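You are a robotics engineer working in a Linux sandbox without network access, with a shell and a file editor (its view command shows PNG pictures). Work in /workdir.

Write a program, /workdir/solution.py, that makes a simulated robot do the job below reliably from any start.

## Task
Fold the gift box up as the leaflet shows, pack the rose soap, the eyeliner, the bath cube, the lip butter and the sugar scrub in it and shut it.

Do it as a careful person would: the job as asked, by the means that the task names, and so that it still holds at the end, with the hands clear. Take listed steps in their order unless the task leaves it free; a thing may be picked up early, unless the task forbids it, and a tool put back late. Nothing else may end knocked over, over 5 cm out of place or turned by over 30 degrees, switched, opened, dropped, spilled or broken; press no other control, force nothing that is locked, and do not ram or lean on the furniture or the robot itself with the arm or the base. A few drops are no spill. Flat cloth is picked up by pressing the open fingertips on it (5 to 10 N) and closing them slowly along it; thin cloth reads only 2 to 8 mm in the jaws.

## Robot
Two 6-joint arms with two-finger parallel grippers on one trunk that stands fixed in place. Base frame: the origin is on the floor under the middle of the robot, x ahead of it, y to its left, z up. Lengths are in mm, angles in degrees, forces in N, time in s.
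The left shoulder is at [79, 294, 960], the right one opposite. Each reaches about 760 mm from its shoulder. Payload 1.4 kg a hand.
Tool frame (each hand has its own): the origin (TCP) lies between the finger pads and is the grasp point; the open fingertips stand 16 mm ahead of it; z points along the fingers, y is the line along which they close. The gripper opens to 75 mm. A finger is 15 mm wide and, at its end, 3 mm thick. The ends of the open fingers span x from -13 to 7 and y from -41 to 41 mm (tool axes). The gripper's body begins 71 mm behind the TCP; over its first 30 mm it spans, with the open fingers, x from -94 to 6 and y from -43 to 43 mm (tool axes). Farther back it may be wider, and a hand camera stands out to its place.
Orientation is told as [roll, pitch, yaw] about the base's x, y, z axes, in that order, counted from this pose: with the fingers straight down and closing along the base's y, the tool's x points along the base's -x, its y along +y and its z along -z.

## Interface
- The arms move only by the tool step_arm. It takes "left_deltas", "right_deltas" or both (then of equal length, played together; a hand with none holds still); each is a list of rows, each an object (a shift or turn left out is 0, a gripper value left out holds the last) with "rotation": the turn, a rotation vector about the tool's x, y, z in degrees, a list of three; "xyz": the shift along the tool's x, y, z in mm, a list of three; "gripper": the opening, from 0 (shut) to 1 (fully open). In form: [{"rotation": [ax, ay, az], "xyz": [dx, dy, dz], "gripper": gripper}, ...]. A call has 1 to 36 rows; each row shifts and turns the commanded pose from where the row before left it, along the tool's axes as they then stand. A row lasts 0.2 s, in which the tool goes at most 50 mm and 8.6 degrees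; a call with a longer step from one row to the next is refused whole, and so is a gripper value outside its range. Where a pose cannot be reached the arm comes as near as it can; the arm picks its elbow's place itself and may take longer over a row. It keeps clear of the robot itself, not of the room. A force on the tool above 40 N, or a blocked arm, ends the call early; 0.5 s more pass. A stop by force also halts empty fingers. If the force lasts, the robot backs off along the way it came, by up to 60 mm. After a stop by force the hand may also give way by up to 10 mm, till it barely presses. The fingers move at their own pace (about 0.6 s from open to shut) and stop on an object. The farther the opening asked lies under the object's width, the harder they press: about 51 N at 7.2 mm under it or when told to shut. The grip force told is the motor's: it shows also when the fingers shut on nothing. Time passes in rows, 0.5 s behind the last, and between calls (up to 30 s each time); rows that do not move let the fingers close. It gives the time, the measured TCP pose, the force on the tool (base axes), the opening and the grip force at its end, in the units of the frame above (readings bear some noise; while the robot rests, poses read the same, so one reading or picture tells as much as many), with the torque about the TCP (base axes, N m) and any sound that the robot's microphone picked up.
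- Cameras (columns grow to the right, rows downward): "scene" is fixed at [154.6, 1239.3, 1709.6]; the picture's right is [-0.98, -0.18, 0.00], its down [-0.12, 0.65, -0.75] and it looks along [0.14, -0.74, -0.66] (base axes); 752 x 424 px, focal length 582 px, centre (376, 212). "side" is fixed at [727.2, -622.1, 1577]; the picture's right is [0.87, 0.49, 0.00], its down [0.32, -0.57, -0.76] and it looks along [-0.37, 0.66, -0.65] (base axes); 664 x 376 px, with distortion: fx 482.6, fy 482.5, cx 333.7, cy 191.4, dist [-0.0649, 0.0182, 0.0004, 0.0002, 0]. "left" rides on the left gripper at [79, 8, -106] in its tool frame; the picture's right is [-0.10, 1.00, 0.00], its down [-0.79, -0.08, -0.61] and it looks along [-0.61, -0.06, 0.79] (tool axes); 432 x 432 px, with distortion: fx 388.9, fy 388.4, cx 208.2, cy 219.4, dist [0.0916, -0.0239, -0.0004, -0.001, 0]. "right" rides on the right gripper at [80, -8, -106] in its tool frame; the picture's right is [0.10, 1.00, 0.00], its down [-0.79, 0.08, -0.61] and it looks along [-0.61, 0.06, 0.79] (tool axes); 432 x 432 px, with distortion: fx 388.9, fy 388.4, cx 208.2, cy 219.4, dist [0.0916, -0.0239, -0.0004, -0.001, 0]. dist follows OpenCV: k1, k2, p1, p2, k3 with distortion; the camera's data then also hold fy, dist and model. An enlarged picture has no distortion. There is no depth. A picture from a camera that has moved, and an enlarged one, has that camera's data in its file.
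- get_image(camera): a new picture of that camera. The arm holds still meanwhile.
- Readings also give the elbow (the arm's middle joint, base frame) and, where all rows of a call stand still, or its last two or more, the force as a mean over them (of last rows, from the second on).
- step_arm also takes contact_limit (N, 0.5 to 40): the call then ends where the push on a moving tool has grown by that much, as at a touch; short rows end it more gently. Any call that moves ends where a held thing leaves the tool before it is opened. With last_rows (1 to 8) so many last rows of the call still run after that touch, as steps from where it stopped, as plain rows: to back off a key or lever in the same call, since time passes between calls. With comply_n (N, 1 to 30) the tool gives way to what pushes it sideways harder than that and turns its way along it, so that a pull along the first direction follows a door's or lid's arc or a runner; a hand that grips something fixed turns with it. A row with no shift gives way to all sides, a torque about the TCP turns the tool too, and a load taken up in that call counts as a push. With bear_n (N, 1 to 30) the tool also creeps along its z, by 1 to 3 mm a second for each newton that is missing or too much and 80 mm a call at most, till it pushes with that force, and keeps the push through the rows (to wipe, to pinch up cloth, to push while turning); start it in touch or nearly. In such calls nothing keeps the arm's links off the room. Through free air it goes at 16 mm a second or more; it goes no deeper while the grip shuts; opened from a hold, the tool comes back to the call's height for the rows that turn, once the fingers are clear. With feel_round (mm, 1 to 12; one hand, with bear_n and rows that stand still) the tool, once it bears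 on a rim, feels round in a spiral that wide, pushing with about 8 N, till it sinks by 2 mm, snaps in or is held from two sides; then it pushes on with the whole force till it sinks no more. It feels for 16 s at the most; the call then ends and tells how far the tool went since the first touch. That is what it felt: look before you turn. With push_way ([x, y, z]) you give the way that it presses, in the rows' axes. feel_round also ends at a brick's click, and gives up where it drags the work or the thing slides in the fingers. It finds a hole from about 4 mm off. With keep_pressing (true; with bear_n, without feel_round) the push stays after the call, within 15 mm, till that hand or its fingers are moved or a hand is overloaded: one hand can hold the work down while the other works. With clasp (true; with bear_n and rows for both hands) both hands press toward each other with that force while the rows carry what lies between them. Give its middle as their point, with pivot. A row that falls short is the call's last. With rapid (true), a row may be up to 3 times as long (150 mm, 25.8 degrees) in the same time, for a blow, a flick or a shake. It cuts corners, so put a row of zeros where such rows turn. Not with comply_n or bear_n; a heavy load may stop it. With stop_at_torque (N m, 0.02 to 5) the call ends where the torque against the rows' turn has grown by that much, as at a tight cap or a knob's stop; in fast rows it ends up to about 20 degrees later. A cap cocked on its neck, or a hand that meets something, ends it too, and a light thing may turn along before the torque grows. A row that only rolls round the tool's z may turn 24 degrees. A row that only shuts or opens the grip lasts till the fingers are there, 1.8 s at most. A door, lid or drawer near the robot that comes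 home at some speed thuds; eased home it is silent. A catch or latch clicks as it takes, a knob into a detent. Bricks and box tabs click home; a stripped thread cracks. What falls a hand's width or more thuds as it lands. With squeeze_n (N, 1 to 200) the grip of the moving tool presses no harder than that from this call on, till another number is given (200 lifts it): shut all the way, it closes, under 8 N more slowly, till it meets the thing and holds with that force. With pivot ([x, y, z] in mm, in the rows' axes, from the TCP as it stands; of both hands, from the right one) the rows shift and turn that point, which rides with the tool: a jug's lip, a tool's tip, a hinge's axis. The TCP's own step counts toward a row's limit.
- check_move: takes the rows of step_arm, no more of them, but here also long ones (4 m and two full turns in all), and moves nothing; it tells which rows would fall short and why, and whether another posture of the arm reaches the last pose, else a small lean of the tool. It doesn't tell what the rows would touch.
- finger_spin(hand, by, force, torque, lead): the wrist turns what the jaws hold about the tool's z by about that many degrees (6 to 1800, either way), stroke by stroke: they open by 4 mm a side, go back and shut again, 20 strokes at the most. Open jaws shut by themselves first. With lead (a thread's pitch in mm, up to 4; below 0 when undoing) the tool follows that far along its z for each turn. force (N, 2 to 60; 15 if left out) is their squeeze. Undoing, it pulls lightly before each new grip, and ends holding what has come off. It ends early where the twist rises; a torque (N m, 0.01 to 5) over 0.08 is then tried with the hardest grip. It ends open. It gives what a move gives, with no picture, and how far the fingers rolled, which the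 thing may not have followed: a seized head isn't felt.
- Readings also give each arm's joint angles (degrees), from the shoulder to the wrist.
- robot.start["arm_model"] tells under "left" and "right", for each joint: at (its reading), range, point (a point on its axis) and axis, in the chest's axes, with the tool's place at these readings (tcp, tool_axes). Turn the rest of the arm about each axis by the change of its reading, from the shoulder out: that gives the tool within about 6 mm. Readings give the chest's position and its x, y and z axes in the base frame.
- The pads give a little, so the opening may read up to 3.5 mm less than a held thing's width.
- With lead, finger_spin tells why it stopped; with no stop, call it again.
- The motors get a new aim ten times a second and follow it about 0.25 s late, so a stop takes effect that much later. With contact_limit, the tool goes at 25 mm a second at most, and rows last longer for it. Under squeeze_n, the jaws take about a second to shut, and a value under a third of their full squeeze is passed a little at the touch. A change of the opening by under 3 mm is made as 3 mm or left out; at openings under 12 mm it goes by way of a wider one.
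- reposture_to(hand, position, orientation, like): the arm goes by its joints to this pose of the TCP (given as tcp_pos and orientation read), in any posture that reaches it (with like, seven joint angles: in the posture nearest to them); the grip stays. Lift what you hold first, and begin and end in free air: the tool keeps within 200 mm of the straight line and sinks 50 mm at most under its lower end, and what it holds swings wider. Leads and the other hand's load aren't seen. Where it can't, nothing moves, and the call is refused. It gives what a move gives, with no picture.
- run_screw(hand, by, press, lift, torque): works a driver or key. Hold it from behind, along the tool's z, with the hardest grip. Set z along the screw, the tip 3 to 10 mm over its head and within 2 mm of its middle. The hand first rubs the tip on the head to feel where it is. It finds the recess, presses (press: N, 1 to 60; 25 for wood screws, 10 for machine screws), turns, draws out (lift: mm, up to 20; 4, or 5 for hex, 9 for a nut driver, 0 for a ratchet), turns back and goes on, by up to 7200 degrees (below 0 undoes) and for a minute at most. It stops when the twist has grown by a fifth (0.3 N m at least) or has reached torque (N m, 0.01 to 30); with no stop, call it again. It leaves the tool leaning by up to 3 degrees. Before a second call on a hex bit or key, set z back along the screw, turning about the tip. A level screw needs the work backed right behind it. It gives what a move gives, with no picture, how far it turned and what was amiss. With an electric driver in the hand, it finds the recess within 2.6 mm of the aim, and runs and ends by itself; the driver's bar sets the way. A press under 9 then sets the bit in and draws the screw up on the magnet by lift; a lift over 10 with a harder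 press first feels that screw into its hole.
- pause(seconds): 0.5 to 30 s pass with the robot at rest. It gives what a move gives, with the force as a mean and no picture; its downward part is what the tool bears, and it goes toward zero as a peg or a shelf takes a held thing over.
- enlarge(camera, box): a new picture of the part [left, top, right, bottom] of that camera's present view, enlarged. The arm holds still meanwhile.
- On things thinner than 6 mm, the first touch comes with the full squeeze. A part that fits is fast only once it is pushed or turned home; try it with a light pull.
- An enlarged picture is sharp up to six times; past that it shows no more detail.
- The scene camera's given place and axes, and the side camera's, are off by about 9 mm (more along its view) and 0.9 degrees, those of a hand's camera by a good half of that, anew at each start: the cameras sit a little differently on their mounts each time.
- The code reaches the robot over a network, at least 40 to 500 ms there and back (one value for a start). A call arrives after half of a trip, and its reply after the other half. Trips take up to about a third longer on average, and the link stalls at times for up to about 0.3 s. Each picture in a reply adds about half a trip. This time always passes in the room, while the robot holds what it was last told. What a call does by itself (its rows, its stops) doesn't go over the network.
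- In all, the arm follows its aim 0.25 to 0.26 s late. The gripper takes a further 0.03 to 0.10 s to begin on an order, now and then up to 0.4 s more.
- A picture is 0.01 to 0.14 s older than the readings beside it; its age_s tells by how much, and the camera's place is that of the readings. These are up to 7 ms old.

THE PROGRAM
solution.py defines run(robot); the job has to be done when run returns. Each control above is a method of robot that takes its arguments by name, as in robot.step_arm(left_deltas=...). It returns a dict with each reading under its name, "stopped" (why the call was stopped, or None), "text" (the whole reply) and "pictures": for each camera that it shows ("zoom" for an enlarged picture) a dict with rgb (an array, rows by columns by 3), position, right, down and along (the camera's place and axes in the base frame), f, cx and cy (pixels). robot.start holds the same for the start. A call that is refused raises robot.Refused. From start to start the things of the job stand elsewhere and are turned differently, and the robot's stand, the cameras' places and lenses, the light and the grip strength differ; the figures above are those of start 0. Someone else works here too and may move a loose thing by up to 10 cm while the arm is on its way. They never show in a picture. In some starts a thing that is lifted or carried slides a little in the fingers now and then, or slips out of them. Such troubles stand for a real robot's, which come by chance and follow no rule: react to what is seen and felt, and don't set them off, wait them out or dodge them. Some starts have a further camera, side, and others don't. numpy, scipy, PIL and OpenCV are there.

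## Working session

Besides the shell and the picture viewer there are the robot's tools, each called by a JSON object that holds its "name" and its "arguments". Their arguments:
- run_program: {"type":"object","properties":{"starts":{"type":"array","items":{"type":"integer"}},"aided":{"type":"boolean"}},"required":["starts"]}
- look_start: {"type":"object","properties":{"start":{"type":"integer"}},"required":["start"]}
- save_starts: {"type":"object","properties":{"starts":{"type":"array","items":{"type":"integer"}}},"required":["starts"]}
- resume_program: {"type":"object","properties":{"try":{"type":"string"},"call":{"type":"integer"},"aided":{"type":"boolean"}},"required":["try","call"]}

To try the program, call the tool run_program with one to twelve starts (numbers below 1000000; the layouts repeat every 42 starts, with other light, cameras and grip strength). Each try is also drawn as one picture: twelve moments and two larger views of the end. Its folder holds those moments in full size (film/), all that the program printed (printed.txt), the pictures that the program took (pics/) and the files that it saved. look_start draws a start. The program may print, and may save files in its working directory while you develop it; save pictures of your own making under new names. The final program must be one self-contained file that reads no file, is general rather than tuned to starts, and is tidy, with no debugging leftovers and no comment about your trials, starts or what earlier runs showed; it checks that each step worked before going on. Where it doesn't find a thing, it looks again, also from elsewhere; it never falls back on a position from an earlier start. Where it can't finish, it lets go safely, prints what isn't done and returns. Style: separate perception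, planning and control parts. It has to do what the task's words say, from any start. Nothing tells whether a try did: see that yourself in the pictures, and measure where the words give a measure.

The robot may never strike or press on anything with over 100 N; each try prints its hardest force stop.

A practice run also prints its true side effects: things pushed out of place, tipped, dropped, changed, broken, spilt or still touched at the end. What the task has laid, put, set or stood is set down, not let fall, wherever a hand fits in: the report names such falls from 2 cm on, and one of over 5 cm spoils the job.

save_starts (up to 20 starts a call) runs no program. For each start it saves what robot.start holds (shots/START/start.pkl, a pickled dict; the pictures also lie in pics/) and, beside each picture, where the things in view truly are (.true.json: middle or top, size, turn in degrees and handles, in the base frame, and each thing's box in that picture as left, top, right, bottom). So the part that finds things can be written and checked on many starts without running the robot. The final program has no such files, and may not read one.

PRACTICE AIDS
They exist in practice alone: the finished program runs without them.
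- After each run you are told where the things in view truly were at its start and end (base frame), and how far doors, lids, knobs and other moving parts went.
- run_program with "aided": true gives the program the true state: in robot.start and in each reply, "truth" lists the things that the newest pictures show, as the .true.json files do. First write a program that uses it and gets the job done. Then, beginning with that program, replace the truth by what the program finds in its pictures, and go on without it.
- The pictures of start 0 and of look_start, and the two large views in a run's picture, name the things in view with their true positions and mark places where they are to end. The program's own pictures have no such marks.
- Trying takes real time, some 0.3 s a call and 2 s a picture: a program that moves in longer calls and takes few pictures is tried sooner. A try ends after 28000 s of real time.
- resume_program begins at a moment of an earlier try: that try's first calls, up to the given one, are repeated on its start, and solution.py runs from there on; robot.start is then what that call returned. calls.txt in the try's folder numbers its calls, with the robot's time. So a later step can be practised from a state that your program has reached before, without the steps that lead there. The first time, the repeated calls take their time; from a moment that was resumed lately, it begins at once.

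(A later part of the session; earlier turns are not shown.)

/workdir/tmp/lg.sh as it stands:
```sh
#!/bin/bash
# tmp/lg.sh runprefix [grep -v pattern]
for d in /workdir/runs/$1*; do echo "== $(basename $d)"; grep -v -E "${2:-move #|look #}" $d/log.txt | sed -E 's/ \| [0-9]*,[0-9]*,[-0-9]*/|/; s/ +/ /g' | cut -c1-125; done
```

```bash
cd /workdir; ls runs | tail -2; bash tmp/lg.sh 032 "move #|look #|touch #|let_go"
```

```text
032_start28
032_start41
== 032_start28
MARK calibrated 22 t50 392,109,-7 
Pry left side ang -0 in 2 top 40 lean 0 flip -1 K 2.3 to 40
 insist #27 t67 l [-102.8 -38.8 24.8] tilt40.5 F [ 1 -2 18] w48.8/37 g11| ls=43
 insist #28 t70 l [-109.5 -38.9 75.7] tilt-2.4 F [ 1 -1 0] w74.9/75 g0| ls=16
Pry left side ang 16 in 2 top 40 lean 0 flip -1 K 2.3 to 56
 insist #36 t81 l [-101.7 -38.6 24. ] tilt40.2 F [ 0 -1 18] w47.6/35 g9| ls=60
 insist #37 t84 l [-109.4 -39.9 76.6] tilt-2.7 F [ 1 -2 0] w74.9/75 g0| ls=26
Sweep left side ang 27 in 21 top 40 lean 0 flip -1 K 2.4 to 132
 insist #44 t94 l [-85. -0. 25.8] tilt44.8 F [-19 12 30] w44.5/9 g17| ls=72
 insist #45 t97 l [-99.3 -1.6 78. ] tilt0.2 F [0 0 0] w74.9/75 g0| ls=37
Sweep left side ang 38 in 26 top 35 lean 0 flip -1 K 2.2 to 127
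 insist #52 t107 l [-72.4 2.7 13.7] tilt37.0 F [ 0 0 20] w18.7/14 g0| ls=120
 insist #53 t110 l [-93.1 0.7 74. ] tilt0.2 F [ 2 -2 -1] w74.5/75 g0| ls=59
Sweep left side ang 59 in 41 top 35 lean 0 flip -1 K 2.1 to 140
 insist #60 t120 l [-59.8 1.2 15.6] tilt36.9 F [ 0 -1 17] w23.0/21 g2| ls=133
 insist #62 t132 l [-77.4 -0.3 76.6] tilt0.3 F [ 2 -2 -2] w74.5/75 g0| ls=79
MARK left side 63 t132 402,108,-5 ls=79
Pry right side ang -0 in 2 top 50 lean 0 flip -1 K 1.0 to 50
 STOP 71 stopped in row 16 (left hand): the force on the tool passed its limit at 40 N (the reading []
 insist #71 t152 l [104.2 -1.7 15.6] tilt24.8 F [-2 1 2] w51.1/51 g0| ls=79 rs=8
Pry right side ang 8 in 2 top 50 lean 0 flip -1 K 1.0 to 58
 insist #83 t172 l [90. 0.7 28.6] tilt49.2 F [ 3 -1 12] w46.8/37 g10| ls=79 rs=56
 insist #84 t176 l [114.3 -3.6 80.4] tilt-2.2 F [-4 2 0] w74.9/75 g0| ls=79 rs=25
Sweep right side ang 25 in 20 top 45 lean 0 flip -1 K 1.2 to 137
 insist #94 t188 l [70.3 2.6 27.8] tilt48.0 F [ 2 2 22] w43.7/7 g12| ls=78 rs=72
 insist #95 t191 l [101.6 -2.6 77.9] tilt0.4 F [-5 1 0] w74.9/75 g0| ls=78 rs=36
Sweep right side ang 35 in 25 top 45 lean 0 flip -1 K 1.4 to 140
 insist #103 t202 l [50.9 4.4 12.7] tilt43.6 F [ 2 0 12] w11.7/9 g0| ls=78 rs=125
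 insist #105 t214 l [96. -2.2 78.8] tilt0.5 F [-4 1 0] w74.9/75 g0| ls=78 rs=74
Sweep right side ang 73 in 52 top 45 lean 0 flip -1 K 1.8 to 140
 insist #113 t226 l [30.6 3.1 20.5] tilt43.7 F [ 2 0 12] w29.6/27 g4| ls=78 rbe=-4 rfe=-4 rs=139
 insist #115 t237 l [69.6 -2.7 78.7] tilt0.3 F [-2 2 1] w74.9/75 g0| ls=78 rs=84
MARK right side 116 t237 334,131,-5 ls=78 rs=84
ear left back ear 0.2s r at [ 0 -114 3] z [ 0. 0. -1.] x [-1. -0.1 0. ] l at [-106 113 17] z [ 0. 0. -1.] x [ 0. -1. 0.]
 hold #124 t253 r [ 0.7 -115.3 5.4] tilt-0.2 F [ 0 1 24] w0.0/0 g45| ls=78 rs=84
 ear #131 t264 l [-75.7 55.8 24.4] tilt2.7 F [ 2 0 -1] w0.0/0 g42| lbe=164 ls=72 rs=84
 peak #132 t267 l [-75.7 55.8 24.4] tilt2.7 F [0 1 0] w0.0/0 g42| lbe=164 ls=72 rs=84
 ear #133 t269 l [-52.5 101.2 85.6] tilt1.3 F [-1 1 -1] w0.0/0 g42| lbe=92 ls=72 rs=84
MARK left back ear 135 t271 334,131,-5 lbe=92 ls=72
ear right back ear 0.2s r at [ -3 -109 4] z [-0.2 0.2 -1. ] x [-0.6 0.8 0.3] l at [104 114 19] z [ 0. 0. -1.] x [-0. -1. 0.]
 hold #140 t279 r [ -3.9 -109.8 6.2] tilt0.3 F [-1 0 24] w0.0/0 g45| lbe=92 ls=72 rs=84
 ear #145 t287 l [85.3 91.6 30.7] tilt6.1 F [ 5 16 15] w0.0/0 g42| bac=-2 rbe=25 rs=99
 peak #146 t290 l [85.9 91.6 30.8] tilt6.2 F [ 4 15 13] w0.0/0 g42| bac=-2 rbe=24 rs=98
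 ear #147 t292 l [45.6 96.6 86.6] tilt0.1 F [ 0 1 -1] w0.0/0 g42| lbe=92 rbe=13 rs=85
MARK right back ear 149 t294 324,131,-1 lbe=92 rbe=13 rs=84
ear right front ear 0.3s r at [ -54 -179 3] z [ 0. 0. -1.] x [ 0.5 -0.9 0. ] l at [ 103 -114 16] z [-0.2 -0.3 -0.9] x [-0.1 0
 hold #155 t306 r [ -55.6 -181.1 2.8] tilt-0.2 F [ 2 0 24] w0.0/0 g44| T16 lbe=92 rbe=13 rs=84
 ear #162 t320 l [ 60.4 -48.7 28.6] tilt-13.5 F [-3 -1 2] w0.0/0 g42| T11 ls=72 rbe=12 rs=54
 peak #163 t322 l [ 60.5 -48.4 28.5] tilt-13.4 F [-4 0 1] w0.0/0 g42| T11 ls=72 rbe=12 rs=54
 ear #164 t324 l [ 42.9 -91.9 85. ] tilt-15.1 F [-1 0 -2] w0.0/0 g42| T32 ls=72 rbe=12 rs=45
MARK right front ear 166 t326 306,134,2 lbe=92 ls=72 rbe=12 rs=64
NO PLAN left front ear
Pry inner ang 0 in 2 top 50 lean 0 flip -1 K 1.2 to 50
 insist #174 t350 l [ 0.6 -148.3 23.8] tilt46.8 F [-1 -4 13] w43.3/42 g0| lbe=92 ls=72 rs=64
 insist #175 t353 l [ 1.4 -172.7 76.8] tilt-2.1 F [-4 4 0] w74.9/75 g0| lbe=92 ls=72 rs=64
Pry inner ang 0 in 2 top 50 lean 0 flip -1 K 1.3 to 50
 insist #183 t369 l [ -6.4 -150.8 27.7] tilt48.0 F [-2 -7 14] w46.4/42 g12| inn=45 lbe=92 ls=72 rs=64 top=7
 insist #184 t372 l [ -9.9 -170.5 77.4] tilt-2.7 F [-2 3 1] w74.9/75 g0| inn=18 lbe=92 ls=72 rs=64
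MARK inner 185 t372 305,157,4 inn=18 lbe=92 ls=72 rs=64
== 032_start41
MARK calibrated 22 t46 411,112,10 
Pry left side ang 0 in 2 top 45 lean 0 flip -1 K 2.2 to 45
 insist #29 t64 l [-101.3 1.3 20.6] tilt44.8 F [-3 0 15] w39.5/37 g0| ls=7
 insist #30 t68 l [-110.6 -2.8 74.9] tilt-2.3 F [ 1 -1 0] w75.0/75 g0| ls=7
Pry left side ang 7 in 2 top 45 lean 0 flip -1 K 2.2 to 52
 insist #39 t83 l [-103.1 2.6 24.3] tilt45.5 F [-3 -2 18] w49.0/37 g15| ls=55
 insist #40 t87 l [-110.8 -0.7 73.4] tilt-2.7 F [ 2 -2 -1] w74.8/75 g0| ls=24
Pry left side ang 24 in 2 top 45 lean 0 flip -1 K 2.2 to 69
 insist #46 t100 l [-99.2 1.7 22.9] tilt45.0 F [-1 -2 20] w43.8/33 g10| ls=73
 insist #47 t103 l [-106.1 1.8 73.2] tilt-2.7 F [ 0 0 -1] w75.0/75 g0| ls=35
Sweep left side ang 35 in 24 top 40 lean 0 flip -1 K 2.0 to 132
 insist #57 t116 l [-69.5 2.5 11.3] tilt41.6 F [ 3 -5 13] w12.0/12 g2| ls=131
 insist #58 t119 l [-94.7 -1.6 76.7] tilt0.5 F [ 2 -2 0] w75.0/75 g0| ls=65
Sweep left side ang 65 in 45 top 40 lean 0 flip -1 K 1.9 to 140
 STOP 66 stopped in row 18 (left hand): the force on the tool passed its limit at 50 N (the reading []
 insist #66 t130 l [-52.1 -1. 15.6] tilt39.3 F [ 1 -1 2] w29.0/29 g2| ls=130
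 STOP 67 stopped in row 1 (left hand): the force on the tool passed its limit at 49 N (the readings []
 STOP 68 None ['left hand out of reach, approached as far as the arm can: row 2 (row 2: joint 4 at its end (1 is at the shoul
Sweep left side ang 68 in 48 top 40 lean 0 flip -1 K 2.1 to 140
 insist #77 t145 l [-51.6 43.6 13.9] tilt41.0 F [ 0 0 26] w27.5/25 g5| lbe=-4 lfe=-4 ls=138
 insist #79 t156 l [-70.2 36.5 75.7] tilt0.5 F [ 2 -2 0] w74.5/75 g0| ls=84
MARK left side 80 t156 418,108,11 ls=84
Pry right side ang 0 in 2 top 50 lean 0 flip -1 K 1.1 to 50
 insist #86 t175 l [82.4 4. 19. ] tilt47.0 F [ 4 0 10] w36.5/37 g0| ls=83 rs=11
 insist #87 t179 l [113.7 -4. 73.8] tilt-2.4 F [-5 1 0] w75.0/75 g0| ls=83 rs=11
Pry right side ang 11 in 2 top 50 lean 0 flip -1 K 1.1 to 61
 insist #96 t196 l [86.3 2.6 25.1] tilt48.6 F [ 5 0 13] w45.8/36 g11| ls=83 rs=61
 insist #97 t199 l [114. -1.1 75. ] tilt-2.5 F [-4 1 1] w74.5/75 g0| ls=83 rs=29
Sweep right side ang 27 in 21 top 45 lean 0 flip 1 K 1.1 to 137
 insist #106 t215 l [66.1 -3.3 8.3] tilt44.1 F [ 6 2 15] w10.0/8 g7| ls=83 rs=136
 insist #107 t218 l [100.9 -4.5 74.9] tilt0.4 F [-6 3 0] w75.0/75 g0| ls=83 rs=68
Sweep right side ang 67 in 47 top 45 lean 0 flip 1 K 1.2 to 140
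 insist #117 t232 l [44. -4.3 15.4] tilt44.1 F [ 6 2 14] w25.5/24 g7| ls=83 rbe=-12 rfe=-12 rs=143
 insist #119 t244 l [75.9 -0.1 74. ] tilt0.1 F [-5 2 0] w75.0/75 g0| ls=83 rbe=-10 rfe=-10 rs=86
MARK right side 120 t244 392,107,11 ls=83 rbe=-10 rfe=-10 rs=86
ear left back ear 0.2s r at [ 54 -114 3] z [ 0. 0. -1.] x [-0.3 0.9 0. ] l at [-104 114 21] z [ 0. -0.3 -0.9] x [ 0. -0.9 0.3
 hold #129 t261 r [ 54.8 -113.8 3. ] tilt-0.0 F [ 2 1 26] w0.0/0 g35| ls=83 rbe=-10 rfe=-10 rs=86
 ear #136 t273 l [-83.4 58.9 18. ] tilt4.3 F [ 3 1 -1] w0.0/0 g32| lbe=172 ls=71 rfe=-10 rs=86
 peak #137 t275 l [-83.4 58.9 18. ] tilt4.3 F [ 2 1 -1] w0.0/0 g32| lbe=172 ls=71 rfe=-10 rs=86
 ear #138 t278 l [-60. 97.4 79.4] tilt3.3 F [ 0 0 -2] w0.0/0 g32| lbe=97 ls=71 rfe=-10 rs=86
MARK left back ear 140 t279 392,107,11 lbe=97 ls=71 rfe=-10 rs=86
ear right back ear 0.2s r at [ -55 -114 3] z [ 0. 0. -1.] x [-0.3 0.9 0. ] l at [110 110 19] z [ 0. 0. -1.] x [-0. -1. 0.]
 hold #146 t287 r [ -53.5 -115.9 5.4] tilt-0.3 F [-1 1 23] w0.0/0 g34| lbe=97 ls=71 rfe=-10
 ear #153 t298 l [59.4 56. 27.3] tilt0.9 F [-2 2 1] w0.0/0 g32| lbe=97 ls=71 rbe=152 rs=84
 peak #154 t300 l [59.4 56. 27.3] tilt0.9 F [-2 1 1] w0.0/0 g32| lbe=97 ls=71 rbe=152 rs=84
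 ear #155 t303 l [ 41.2 100.5 84.5] tilt-0.8 F [ 0 -1 -1] w0.0/0 g32| lbe=97 ls=71 rbe=85 rs=86
MARK right back ear 157 t304 392,107,11 lbe=97 ls=71 rbe=85 rs=86
ear right front ear 0.2s r at [ -57 -173 4] z [-0.1 0.2 -1. ] x [-0.3 0.9 0.3] l at [ 114 -118 21] z [ 0.3 -0.2 -0.9] x [-0.8
 hold #163 t312 r [ -55.4 -175.8 6.5] tilt-0.5 F [ 0 4 22] w0.0/0 g34| lbe=97 rbe=85 rfe=-10 rs=86
 ear #167 t322 l [ 60.7 -41.7 25.3] tilt-1.5 F [ 0 -1 0] w0.0/0 g32| ls=71 rbe=85 rfe=159 rs=78
 peak #168 t325 l [ 60.7 -41.7 25.3] tilt-1.5 F [ 0 -1 0] w0.0/0 g32| ls=71 rbe=85 rfe=159 rs=78
 ear #169 t327 l [ 45. -96. 85.] tilt-0.0 F [ 3 -2 -2] w0.0/0 g32| lbe=97 ls=71 rbe=85 rfe=89 rs=77
MARK right front ear 171 t329 391,107,11 lbe=97 ls=71 rbe=85 rfe=89 rs=77
ear left front ear 0.2s r at [ 54 -179 3] z [ 0. 0. -1.] x [0.2 1. 0. ] l at [-108 -114 13] z [ 0.3 -0. -1. ] x [ 0. 1. -0.]
 hold #178 t342 r [ 53.4 -179.8 3.5] tilt0.2 F [ 0 2 23] w0.0/0 g35| lbe=97 ls=71 rbe=85 rfe=89 rs=77
 ear #182 t353 l [-70.1 -58.3 29.4] tilt-14.3 F [ 2 -5 6] w0.0/0 g32| lbe=97 lfe=171 ls=80 rfe=89 rs=77
 peak #183 t356 l [-70.1 -58.3 29.4] tilt-14.3 F [ 1 -4 6] w0.0/0 g32| lbe=97 lfe=171 ls=80 rfe=89 rs=77
 STOP 184 None ['left hand out of reach, approached as far as the arm can: row 8 (row 8: the arm would meet the other arm; sh
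 ear #184 t358 l [-53.3 -98. 76. ] tilt-15.0 F [ 0 0 -1] w0.0/0 g32| lbe=97 lfe=96 ls=76 rbe=85 rfe=89 rs=77
MARK left front ear 186 t360 391,107,11 lbe=97 lfe=96 ls=76 rbe=85 rfe=89 rs=77
Pry inner ang 0 in 2 top 25 lean 15 flip -1 K 1.0 to 25
 insist #196 t383 l [ -8.7 -166.2 15.6] tilt27.1 F [-1 -2 17] w53.0/42 g10| inn=17 lbe=97 lfe=96 ls=76 rbe=85 rfe=89 rs=77 to
 insist #197 t386 l [ -6.4 -166.9 70.5] tilt-2.6 F [-4 5 0] w74.8/75 g0| lbe=97 lfe=96 ls=76 rbe=85 rfe=89 rs=77
Pry inner ang 0 in 2 top 25 lean 15 flip -1 K 1.0 to 25
 insist #204 t401 l [ -2.1 -168.6 16.5] tilt26.6 F [ 0 -3 18] w52.8/42 g15| inn=19 lbe=97 lfe=96 ls=76 rbe=85 rfe=89 rs=77 to
 insist #205 t404 l [ -6.9 -168.9 74.3] tilt-2.5 F [-4 4 0] w74.5/75 g0| inn=3 lbe=97 lfe=96 ls=76 rbe=85 rfe=89 rs=77
MARK inner 206 t404 389,111,11 inn=3 lbe=97 lfe=96 ls=76 rbe=85 rfe=89 rs=77
```

View /workdir/runs/032_start28/film.png

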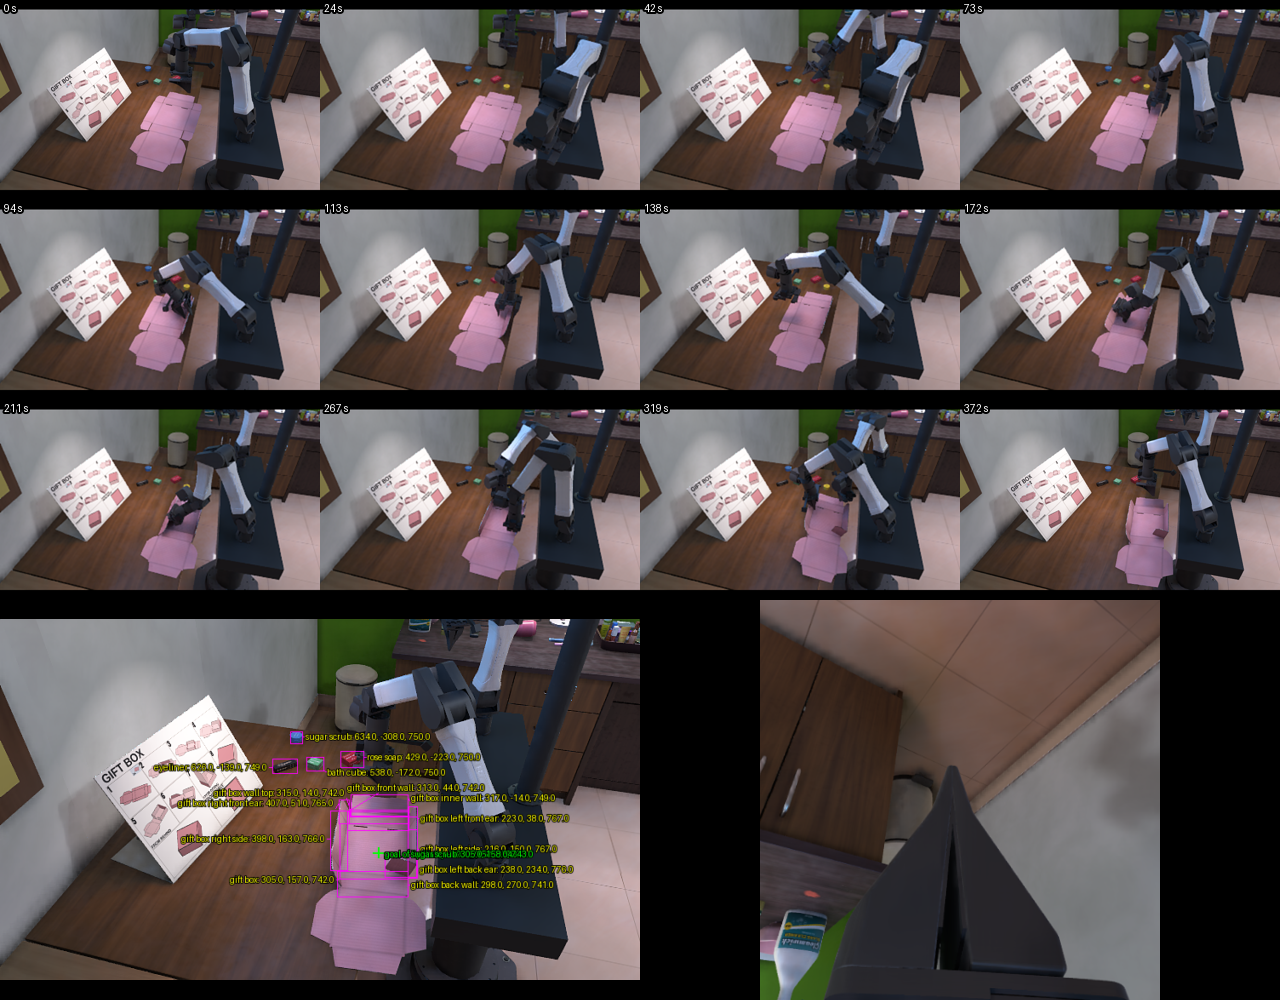

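```bash
cd /workdir; sed -n '/MARK right back ear/,/MARK right front/p' runs/032_start28/log.txt | cut -c1-220; sed -n '/Pry right side ang -0/,/Pry right side ang 8/p' runs/032_start28/log.txt | cut -c1-220;  sed -n '/Sweep left side ang 65/,/Sweep left side ang 68/p' runs/032_start41/log.txt | cut -c1-260
```

```text
MARK right back ear 149 t294 324,131,-1 lbe=92 rbe=13 rs=84
ear right front ear 0.3s r at [ -54 -179    3] z [ 0.  0. -1.] x [ 0.5 -0.9  0. ] l at [ 103 -114   16] z [-0.2 -0.3 -0.9] x [-0.1  0.9 -0.3]
  move #151 t301 r [ -57.  -178.8   12.1] tilt0.0 F [ 0 -1  1] w0.0/0 g44 | 324,131,-1 lbe=92 rbe=13 rs=84
  touch #154 t304 r [ -55.6 -181.     2.4] tilt0.2 F [-1 -1  8] w0.0/0 g45 | 322,131,-1 T16 lbe=92 rbe=13 rs=84
  hold #155 t306 r [ -55.6 -181.1    2.8] tilt-0.2 F [ 2  0 24] w0.0/0 g44 | 322,131,-1 T16 lbe=92 rbe=13 rs=84
  move #161 t316 l [  95.9 -112.    22.7] tilt-16.2 F [-1  0  4] w0.0/0 g42 | 326,130,-2 T3 ls=72 rbe=12 rfe=-12 rs=41
  ear #162 t320 l [ 60.4 -48.7  28.6] tilt-13.5 F [-3 -1  2] w0.0/0 g42 | 314,133,1 T11 ls=72 rbe=12 rs=54
  peak #163 t322 l [ 60.5 -48.4  28.5] tilt-13.4 F [-4  0  1] w0.0/0 g42 | 314,133,1 T11 ls=72 rbe=12 rs=54
  ear #164 t324 l [ 42.9 -91.9  85. ] tilt-15.1 F [-1  0 -2] w0.0/0 g42 | 308,133,1 T32 ls=72 rbe=12 rs=45
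  let_go #165 t326 r [ -67.4 -180.8   65.1] tilt2.1 F [ 0  0 -2] w0.0/0 g45 | 306,134,2 lbe=92 ls=72 rbe=12 rs=64
  look #166 left 0.67 [-4.3 -3.3 -0.4] 
MARK right front ear 166 t326 306,134,2 lbe=92 ls=72 rbe=12 rs=64
Pry right side ang -0 in 2 top 50 lean 0 flip -1 K 1.0 to 50
  move #66 t139 l [110.2   0.   12.4] tilt-2.8 F [ 0 -1  1] w61.6/62 g0 | 402,108,-5 ls=79
  touch #70 t144 l [110.   -0.2   3.4] tilt-2.8 F [-1  0  7] w61.6/62 g0 | 402,108,-5 ls=79
  STOP 71 stopped in row 16 (left hand): the force on the tool passed its limit at 40 N (the reading []
  insist #71 t152 l [104.2  -1.7  15.6] tilt24.8 F [-2  1  2] w51.1/51 g0 | 402,108,-5 ls=79 rs=8
  move #73 t154 l [112.2  -2.2  86.4] tilt25.0 F [-2  0 -1] w74.9/75 g0 | 401,108,-5 ls=79 rs=8
  look #74 left 1.00 [-4.1 -0.6 -0.4] 
  look #76 left 0.99 [-3.9 -1.2 -0.2] 
Pry right side ang 8 in 2 top 50 lean 0 flip -1 K 1.0 to 58
Sweep left side ang 65 in 45 top 40 lean 0 flip -1 K 1.9 to 140
  move #62 t122 l [-73.4  -0.1  15. ] tilt0.1 F [-2  2  2] w75.0/75 g0 | 404,111,9 ls=65
  touch #65 t125 l [-72.1   0.5   2.3] tilt-0.5 F [-2 -2  9] w74.8/75 g0 | 404,111,9 ls=65
  STOP 66 stopped in row 18 (left hand): the force on the tool passed its limit at 50 N (the reading []
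  insist #66 t130 l [-52.1  -1.   15.6] tilt39.3 F [ 1 -1  2] w29.0/29 g2 | 405,110,9 ls=130
  STOP 67 stopped in row 1 (left hand): the force on the tool passed its limit at 49 N (the readings []
  STOP 68 None ['left hand out of reach, approached as far as the arm can: row 2 (row 2: joint 4 at its end (1 is at the shoulder); short by 24.0 mm and 0.0 degrees)']
  move #68 t132 l [-53.6 -13.8  42.9] tilt38.6 F [2 0 0] w69.5/70 g0 | 420,108,11 ls=68
  look #69 left 0.95 [-12.2  -1.6   0.6] 
  look #71 left 0.94 [-11.1  -1.7   0.1] 
Sweep left side ang 68 in 48 top 40 lean 0 flip -1 K 2.1 to 140
```

```bash
cd /workdir; sed -n '/Pry right side ang 8/,/MARK right side/p' runs/032_start28/log.txt | grep -v look | sed -E 's/ +/ /g' | cut -c1-120; sed -n '/Pry right side ang 0/,/MARK right side/p' runs/032_start41/log.txt | grep -v -E "look|move" | sed -E 's/ +/ /g' | cut -c1-120
```

```text
Pry right side ang 8 in 2 top 50 lean 0 flip -1 K 1.0 to 58
 touch #82 t163 l [111.9 -1.9 4.6] tilt-2.8 F [2 0 8] w61.6/62 g0 | 401,108,-5 ls=79 rs=8
 insist #83 t172 l [90. 0.7 28.6] tilt49.2 F [ 3 -1 12] w46.8/37 g10 | 392,112,-4 ls=79 rs=56
 insist #84 t176 l [114.3 -3.6 80.4] tilt-2.2 F [-4 2 0] w74.9/75 g0 | 392,112,-4 ls=79 rs=25
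Sweep right side ang 25 in 20 top 45 lean 0 flip -1 K 1.2 to 137
 touch #93 t184 l [98.3 -1.1 4.6] tilt-0.4 F [-2 1 8] w74.9/75 g0 | 392,112,-4 ls=79 rs=25
 insist #94 t188 l [70.3 2.6 27.8] tilt48.0 F [ 2 2 22] w43.7/7 g12 | 366,118,-4 ls=78 rs=72
 insist #95 t191 l [101.6 -2.6 77.9] tilt0.4 F [-5 1 0] w74.9/75 g0 | 366,118,-4 ls=78 rs=36
Sweep right side ang 35 in 25 top 45 lean 0 flip -1 K 1.4 to 140
 touch #102 t198 l [94.4 -1.3 5.7] tilt0.4 F [1 1 5] w74.9/75 g0 | 366,118,-4 ls=78 rs=36
 insist #103 t202 l [50.9 4.4 12.7] tilt43.6 F [ 2 0 12] w11.7/9 g0 | 343,126,-5 ls=78 rs=125
 insist #105 t214 l [96. -2.2 78.8] tilt0.5 F [-4 1 0] w74.9/75 g0 | 344,125,-5 ls=78 rs=74
Sweep right side ang 73 in 52 top 45 lean 0 flip -1 K 1.8 to 140
 touch #112 t221 l [65.4 -0.6 4.9] tilt-0.3 F [-2 2 7] w74.9/75 g0 | 344,125,-5 ls=78 rs=74
 insist #113 t226 l [30.6 3.1 20.5] tilt43.7 F [ 2 0 12] w29.6/27 g4 | 334,131,-5 ls=78 rbe=-4 rfe=-4 rs=139
 insist #115 t237 l [69.6 -2.7 78.7] tilt0.3 F [-2 2 1] w74.9/75 g0 | 334,131,-5 ls=78 rs=84
MARK right side 116 t237 334,131,-5 ls=78 rs=84
Pry right side ang 0 in 2 top 50 lean 0 flip -1 K 1.1 to 50
 touch #85 t166 l [110.8 0.2 0.4] tilt-2.7 F [1 0 5] w62.5/62 g0 | 418,108,11 ls=84
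 insist #86 t175 l [82.4 4. 19. ] tilt47.0 F [ 4 0 10] w36.5/37 g0 | 407,110,11 ls=83 rs=11
 insist #87 t179 l [113.7 -4. 73.8] tilt-2.4 F [-5 1 0] w75.0/75 g0 | 408,109,11 ls=83 rs=11
Pry right side ang 11 in 2 top 50 lean 0 flip -1 K 1.1 to 61
 touch #95 t186 l [110.1 -0.2 1.1] tilt-2.6 F [1 1 4] w61.0/61 g0 | 408,109,11 ls=83 rs=11
 insist #96 t196 l [86.3 2.6 25.1] tilt48.6 F [ 5 0 13] w45.8/36 g11 | 398,110,12 ls=83 rs=61
 insist #97 t199 l [114. -1.1 75. ] tilt-2.5 F [-4 1 1] w74.5/75 g0 | 399,110,12 ls=83 rs=29
Sweep right side ang 27 in 21 top 45 lean 0 flip 1 K 1.1 to 137
 touch #105 t210 l [98.8 -0.9 2.3] tilt0.1 F [0 0 6] w74.5/75 g0 | 399,110,12 ls=83 rs=29
 insist #106 t215 l [66.1 -3.3 8.3] tilt44.1 F [ 6 2 15] w10.0/8 g7 | 399,109,11 ls=83 rs=136
 insist #107 t218 l [100.9 -4.5 74.9] tilt0.4 F [-6 3 0] w75.0/75 g0 | 396,109,11 ls=83 rs=68
Sweep right side ang 67 in 47 top 45 lean 0 flip 1 K 1.2 to 140
 touch #116 t227 l [72.6 0.8 2.4] tilt-0.2 F [-3 2 4] w75.0/75 g0 | 396,109,11 ls=83 rs=68
 insist #117 t232 l [44. -4.3 15.4] tilt44.1 F [ 6 2 14] w25.5/24 g7 | 395,108,11 ls=83 rbe=-12 rfe=-12 rs=143
 insist #119 t244 l [75.9 -0.1 74. ] tilt0.1 F [-5 2 0] w75.0/75 g0 | 392,107,11 ls=83 rbe=-10 rfe=-10 rs=86
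MARK right side 120 t244 392,107,11 ls=83 rbe=-10 rfe=-10 rs=86
```

```bash
cd /workdir; sed -n '/MARK left back ear/,/MARK right back ear/p' runs/032_start28/log.txt | sed -E 's/ +/ /g' | cut -c1-160; sed -n '/MARK left back ear/,/MARK right back ear/p' runs/032_start41/log.txt | sed -E 's/ +/ /g' | cut -c1-160; grep look runs/032_start28/log.txt | cut -c1-60 | tr '\n' ';' | sed 's/ \+/ /g'
```

```text
MARK left back ear 135 t271 334,131,-5 lbe=92 ls=72
ear right back ear 0.2s r at [ -3 -109 4] z [-0.2 0.2 -1. ] x [-0.6 0.8 0.3] l at [104 114 19] z [ 0. 0. -1.] x [-0. -1. 0.]
 move #137 t275 r [ -7.5 -110.3 13.4] tilt-0.1 F [0 1 1] w0.0/0 g44 | 334,131,-5 lbe=92 ls=72 rs=84
 touch #139 t277 r [ -4.7 -108.5 7. ] tilt0.2 F [ 0 -3 8] w0.0/0 g44 | 334,131,-5 lbe=92 ls=72 rs=84
 hold #140 t279 r [ -3.9 -109.8 6.2] tilt0.3 F [-1 0 24] w0.0/0 g45 | 334,131,-5 lbe=92 ls=72 rs=84
 move #144 t283 l [103.5 114.6 23.1] tilt0.3 F [0 0 1] w0.0/0 g42 | 334,131,-5 rs=84
 ear #145 t287 l [85.3 91.6 30.7] tilt6.1 F [ 5 16 15] w0.0/0 g42 | 333,129,-5 bac=-2 rbe=25 rs=99
 peak #146 t290 l [85.9 91.6 30.8] tilt6.2 F [ 4 15 13] w0.0/0 g42 | 333,129,-6 bac=-2 rbe=24 rs=98
 ear #147 t292 l [45.6 96.6 86.6] tilt0.1 F [ 0 1 -1] w0.0/0 g42 | 324,131,-1 lbe=92 rbe=13 rs=85
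 let_go #148 t294 r [ -6. -111.5 76.9] tilt1.1 F [ 1 2 -1] w0.0/0 g45 | 324,131,-1 lbe=92 rbe=13 rs=84
 look #149 left 0.76 [-2.6 -1.5 -0.4] 
MARK right back ear 149 t294 324,131,-1 lbe=92 rbe=13 rs=84
MARK left back ear 140 t279 392,107,11 lbe=97 ls=71 rfe=-10 rs=86
ear right back ear 0.2s r at [ -55 -114 3] z [ 0. 0. -1.] x [-0.3 0.9 0. ] l at [110 110 19] z [ 0. 0. -1.] x [-0. -1. 0.]
 move #142 t283 r [ -52.4 -116.3 11.5] tilt0.0 F [-2 -2 1] w0.0/0 g34 | 392,107,11 lbe=97 ls=71 rfe=-10
 touch #145 t286 r [ -54.6 -115. 5. ] tilt-0.1 F [-2 -3 8] w0.0/0 g34 | 392,107,11 lbe=97 ls=71 rfe=-10
 hold #146 t287 r [ -53.5 -115.9 5.4] tilt-0.3 F [-1 1 23] w0.0/0 g34 | 392,107,11 lbe=97 ls=71 rfe=-10
 ear #153 t298 l [59.4 56. 27.3] tilt0.9 F [-2 2 1] w0.0/0 g32 | 392,107,11 lbe=97 ls=71 rbe=152 rs=84
 peak #154 t300 l [59.4 56. 27.3] tilt0.9 F [-2 1 1] w0.0/0 g32 | 392,107,11 lbe=97 ls=71 rbe=152 rs=84
 ear #155 t303 l [ 41.2 100.5 84.5] tilt-0.8 F [ 0 -1 -1] w0.0/0 g32 | 392,107,11 lbe=97 ls=71 rbe=85 rs=86
 let_go #156 t304 r [ -53.9 -114.3 76.7] tilt-0.2 F [ 3 1 -2] w0.0/0 g35 | 392,107,11 lbe=97 ls=71 rbe=85 rs=86
 look #157 left 0.65 [-10.5 -1.9 -0. ] 
MARK right back ear 157 t304 392,107,11 lbe=97 ls=71 rbe=85 rs=86
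 look #0 scene 0.96 [-0. 4.3 0.5] ; look #2 left 1.00 [-1.9 -0.6 0.3] ; look #4 left 0.96 [-8.1 -3.5 0. ] ; look #6 left 1.00 [-5.8 -2.3 0.2] ; look #8 left 1.00 [-5.1 -2.6 0.2] ; look #10 left 1.00 [-4.9 -2.5 0.2] ; look #13 right 0.99 [-3.4 -3.3 0.3] ; look #15 right 1.00 [-3.5 -3.1 0.4] ; look #17 right 0.92 [-3.4 -1.2 0.4] ; look #19 right 1.00 [-3.4 -1.3 0.4] ; look #21 right 1.00 [-3.4 -1.4 0.4] ; look #24 left 0.72 [-3.5 -1.4 0.4] ; look #29 left 0.73 [-4.3 -1. 0.4] ; look #31 left 0.77 [-4.5 -1.2 0.3] ; look #38 left 0.83 [-4.5 -1.6 0.2] ; look #40 left 0.76 [-4.5 -1.3 0.2] ; look #46 left 0.91 [-4.4 -2.2 0.2] ; look #48 left 0.84 [-4.4 -1.3 0.3] ; look #54 left 0.96 [-4.4 -1.8 0.2] ; look #56 left 0.99 [-4.4 -0.9 0.2] ; look #63 left 0.98 [-3.7 -2.4 -0.2] ; look #65 left 0.99 [-3.7 -2. 0. ] ; look #74 left 1.00 [-4.1 -0.6 -0.4] ; look #76 left 0.99 [-3.9 -1.2 -0.2] ; look #85 left 0.97 [-3.1 -2.6 -0.3] ; look #87 left 0.99 [-3.3 -3.2 -0.5] ; look #96 left 0.89 [-2.9 -2.6 -0.4] ; look #98 left 0.88 [-3.2 -2.5 -0.5] ; look #106 left 0.82 [-2.8 -2.8 0.1] ; look #108 left 0.86 [-3. -3. -0.] ; look #116 left 0.84 [-2.6 -2.4 -0.4] ; look #135 left 0.89 [-3.7 -1.3 -0.6] ; look #149 left 0.76 [-2.6 -1.5 -0.4] ; look #166 left 0.67 [-4.3 -3.3 -0.4] ; look #169 left 0.98 [-4.8 -2.7 -0.4] ; look #176 left 0.96 [-4.3 -2. 0.1] ; look #178 left 0.96 [-4.4 -2.2 0. ] ; look #185 left 1.00 [-4.1 -1.8 -0.1] ;
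```

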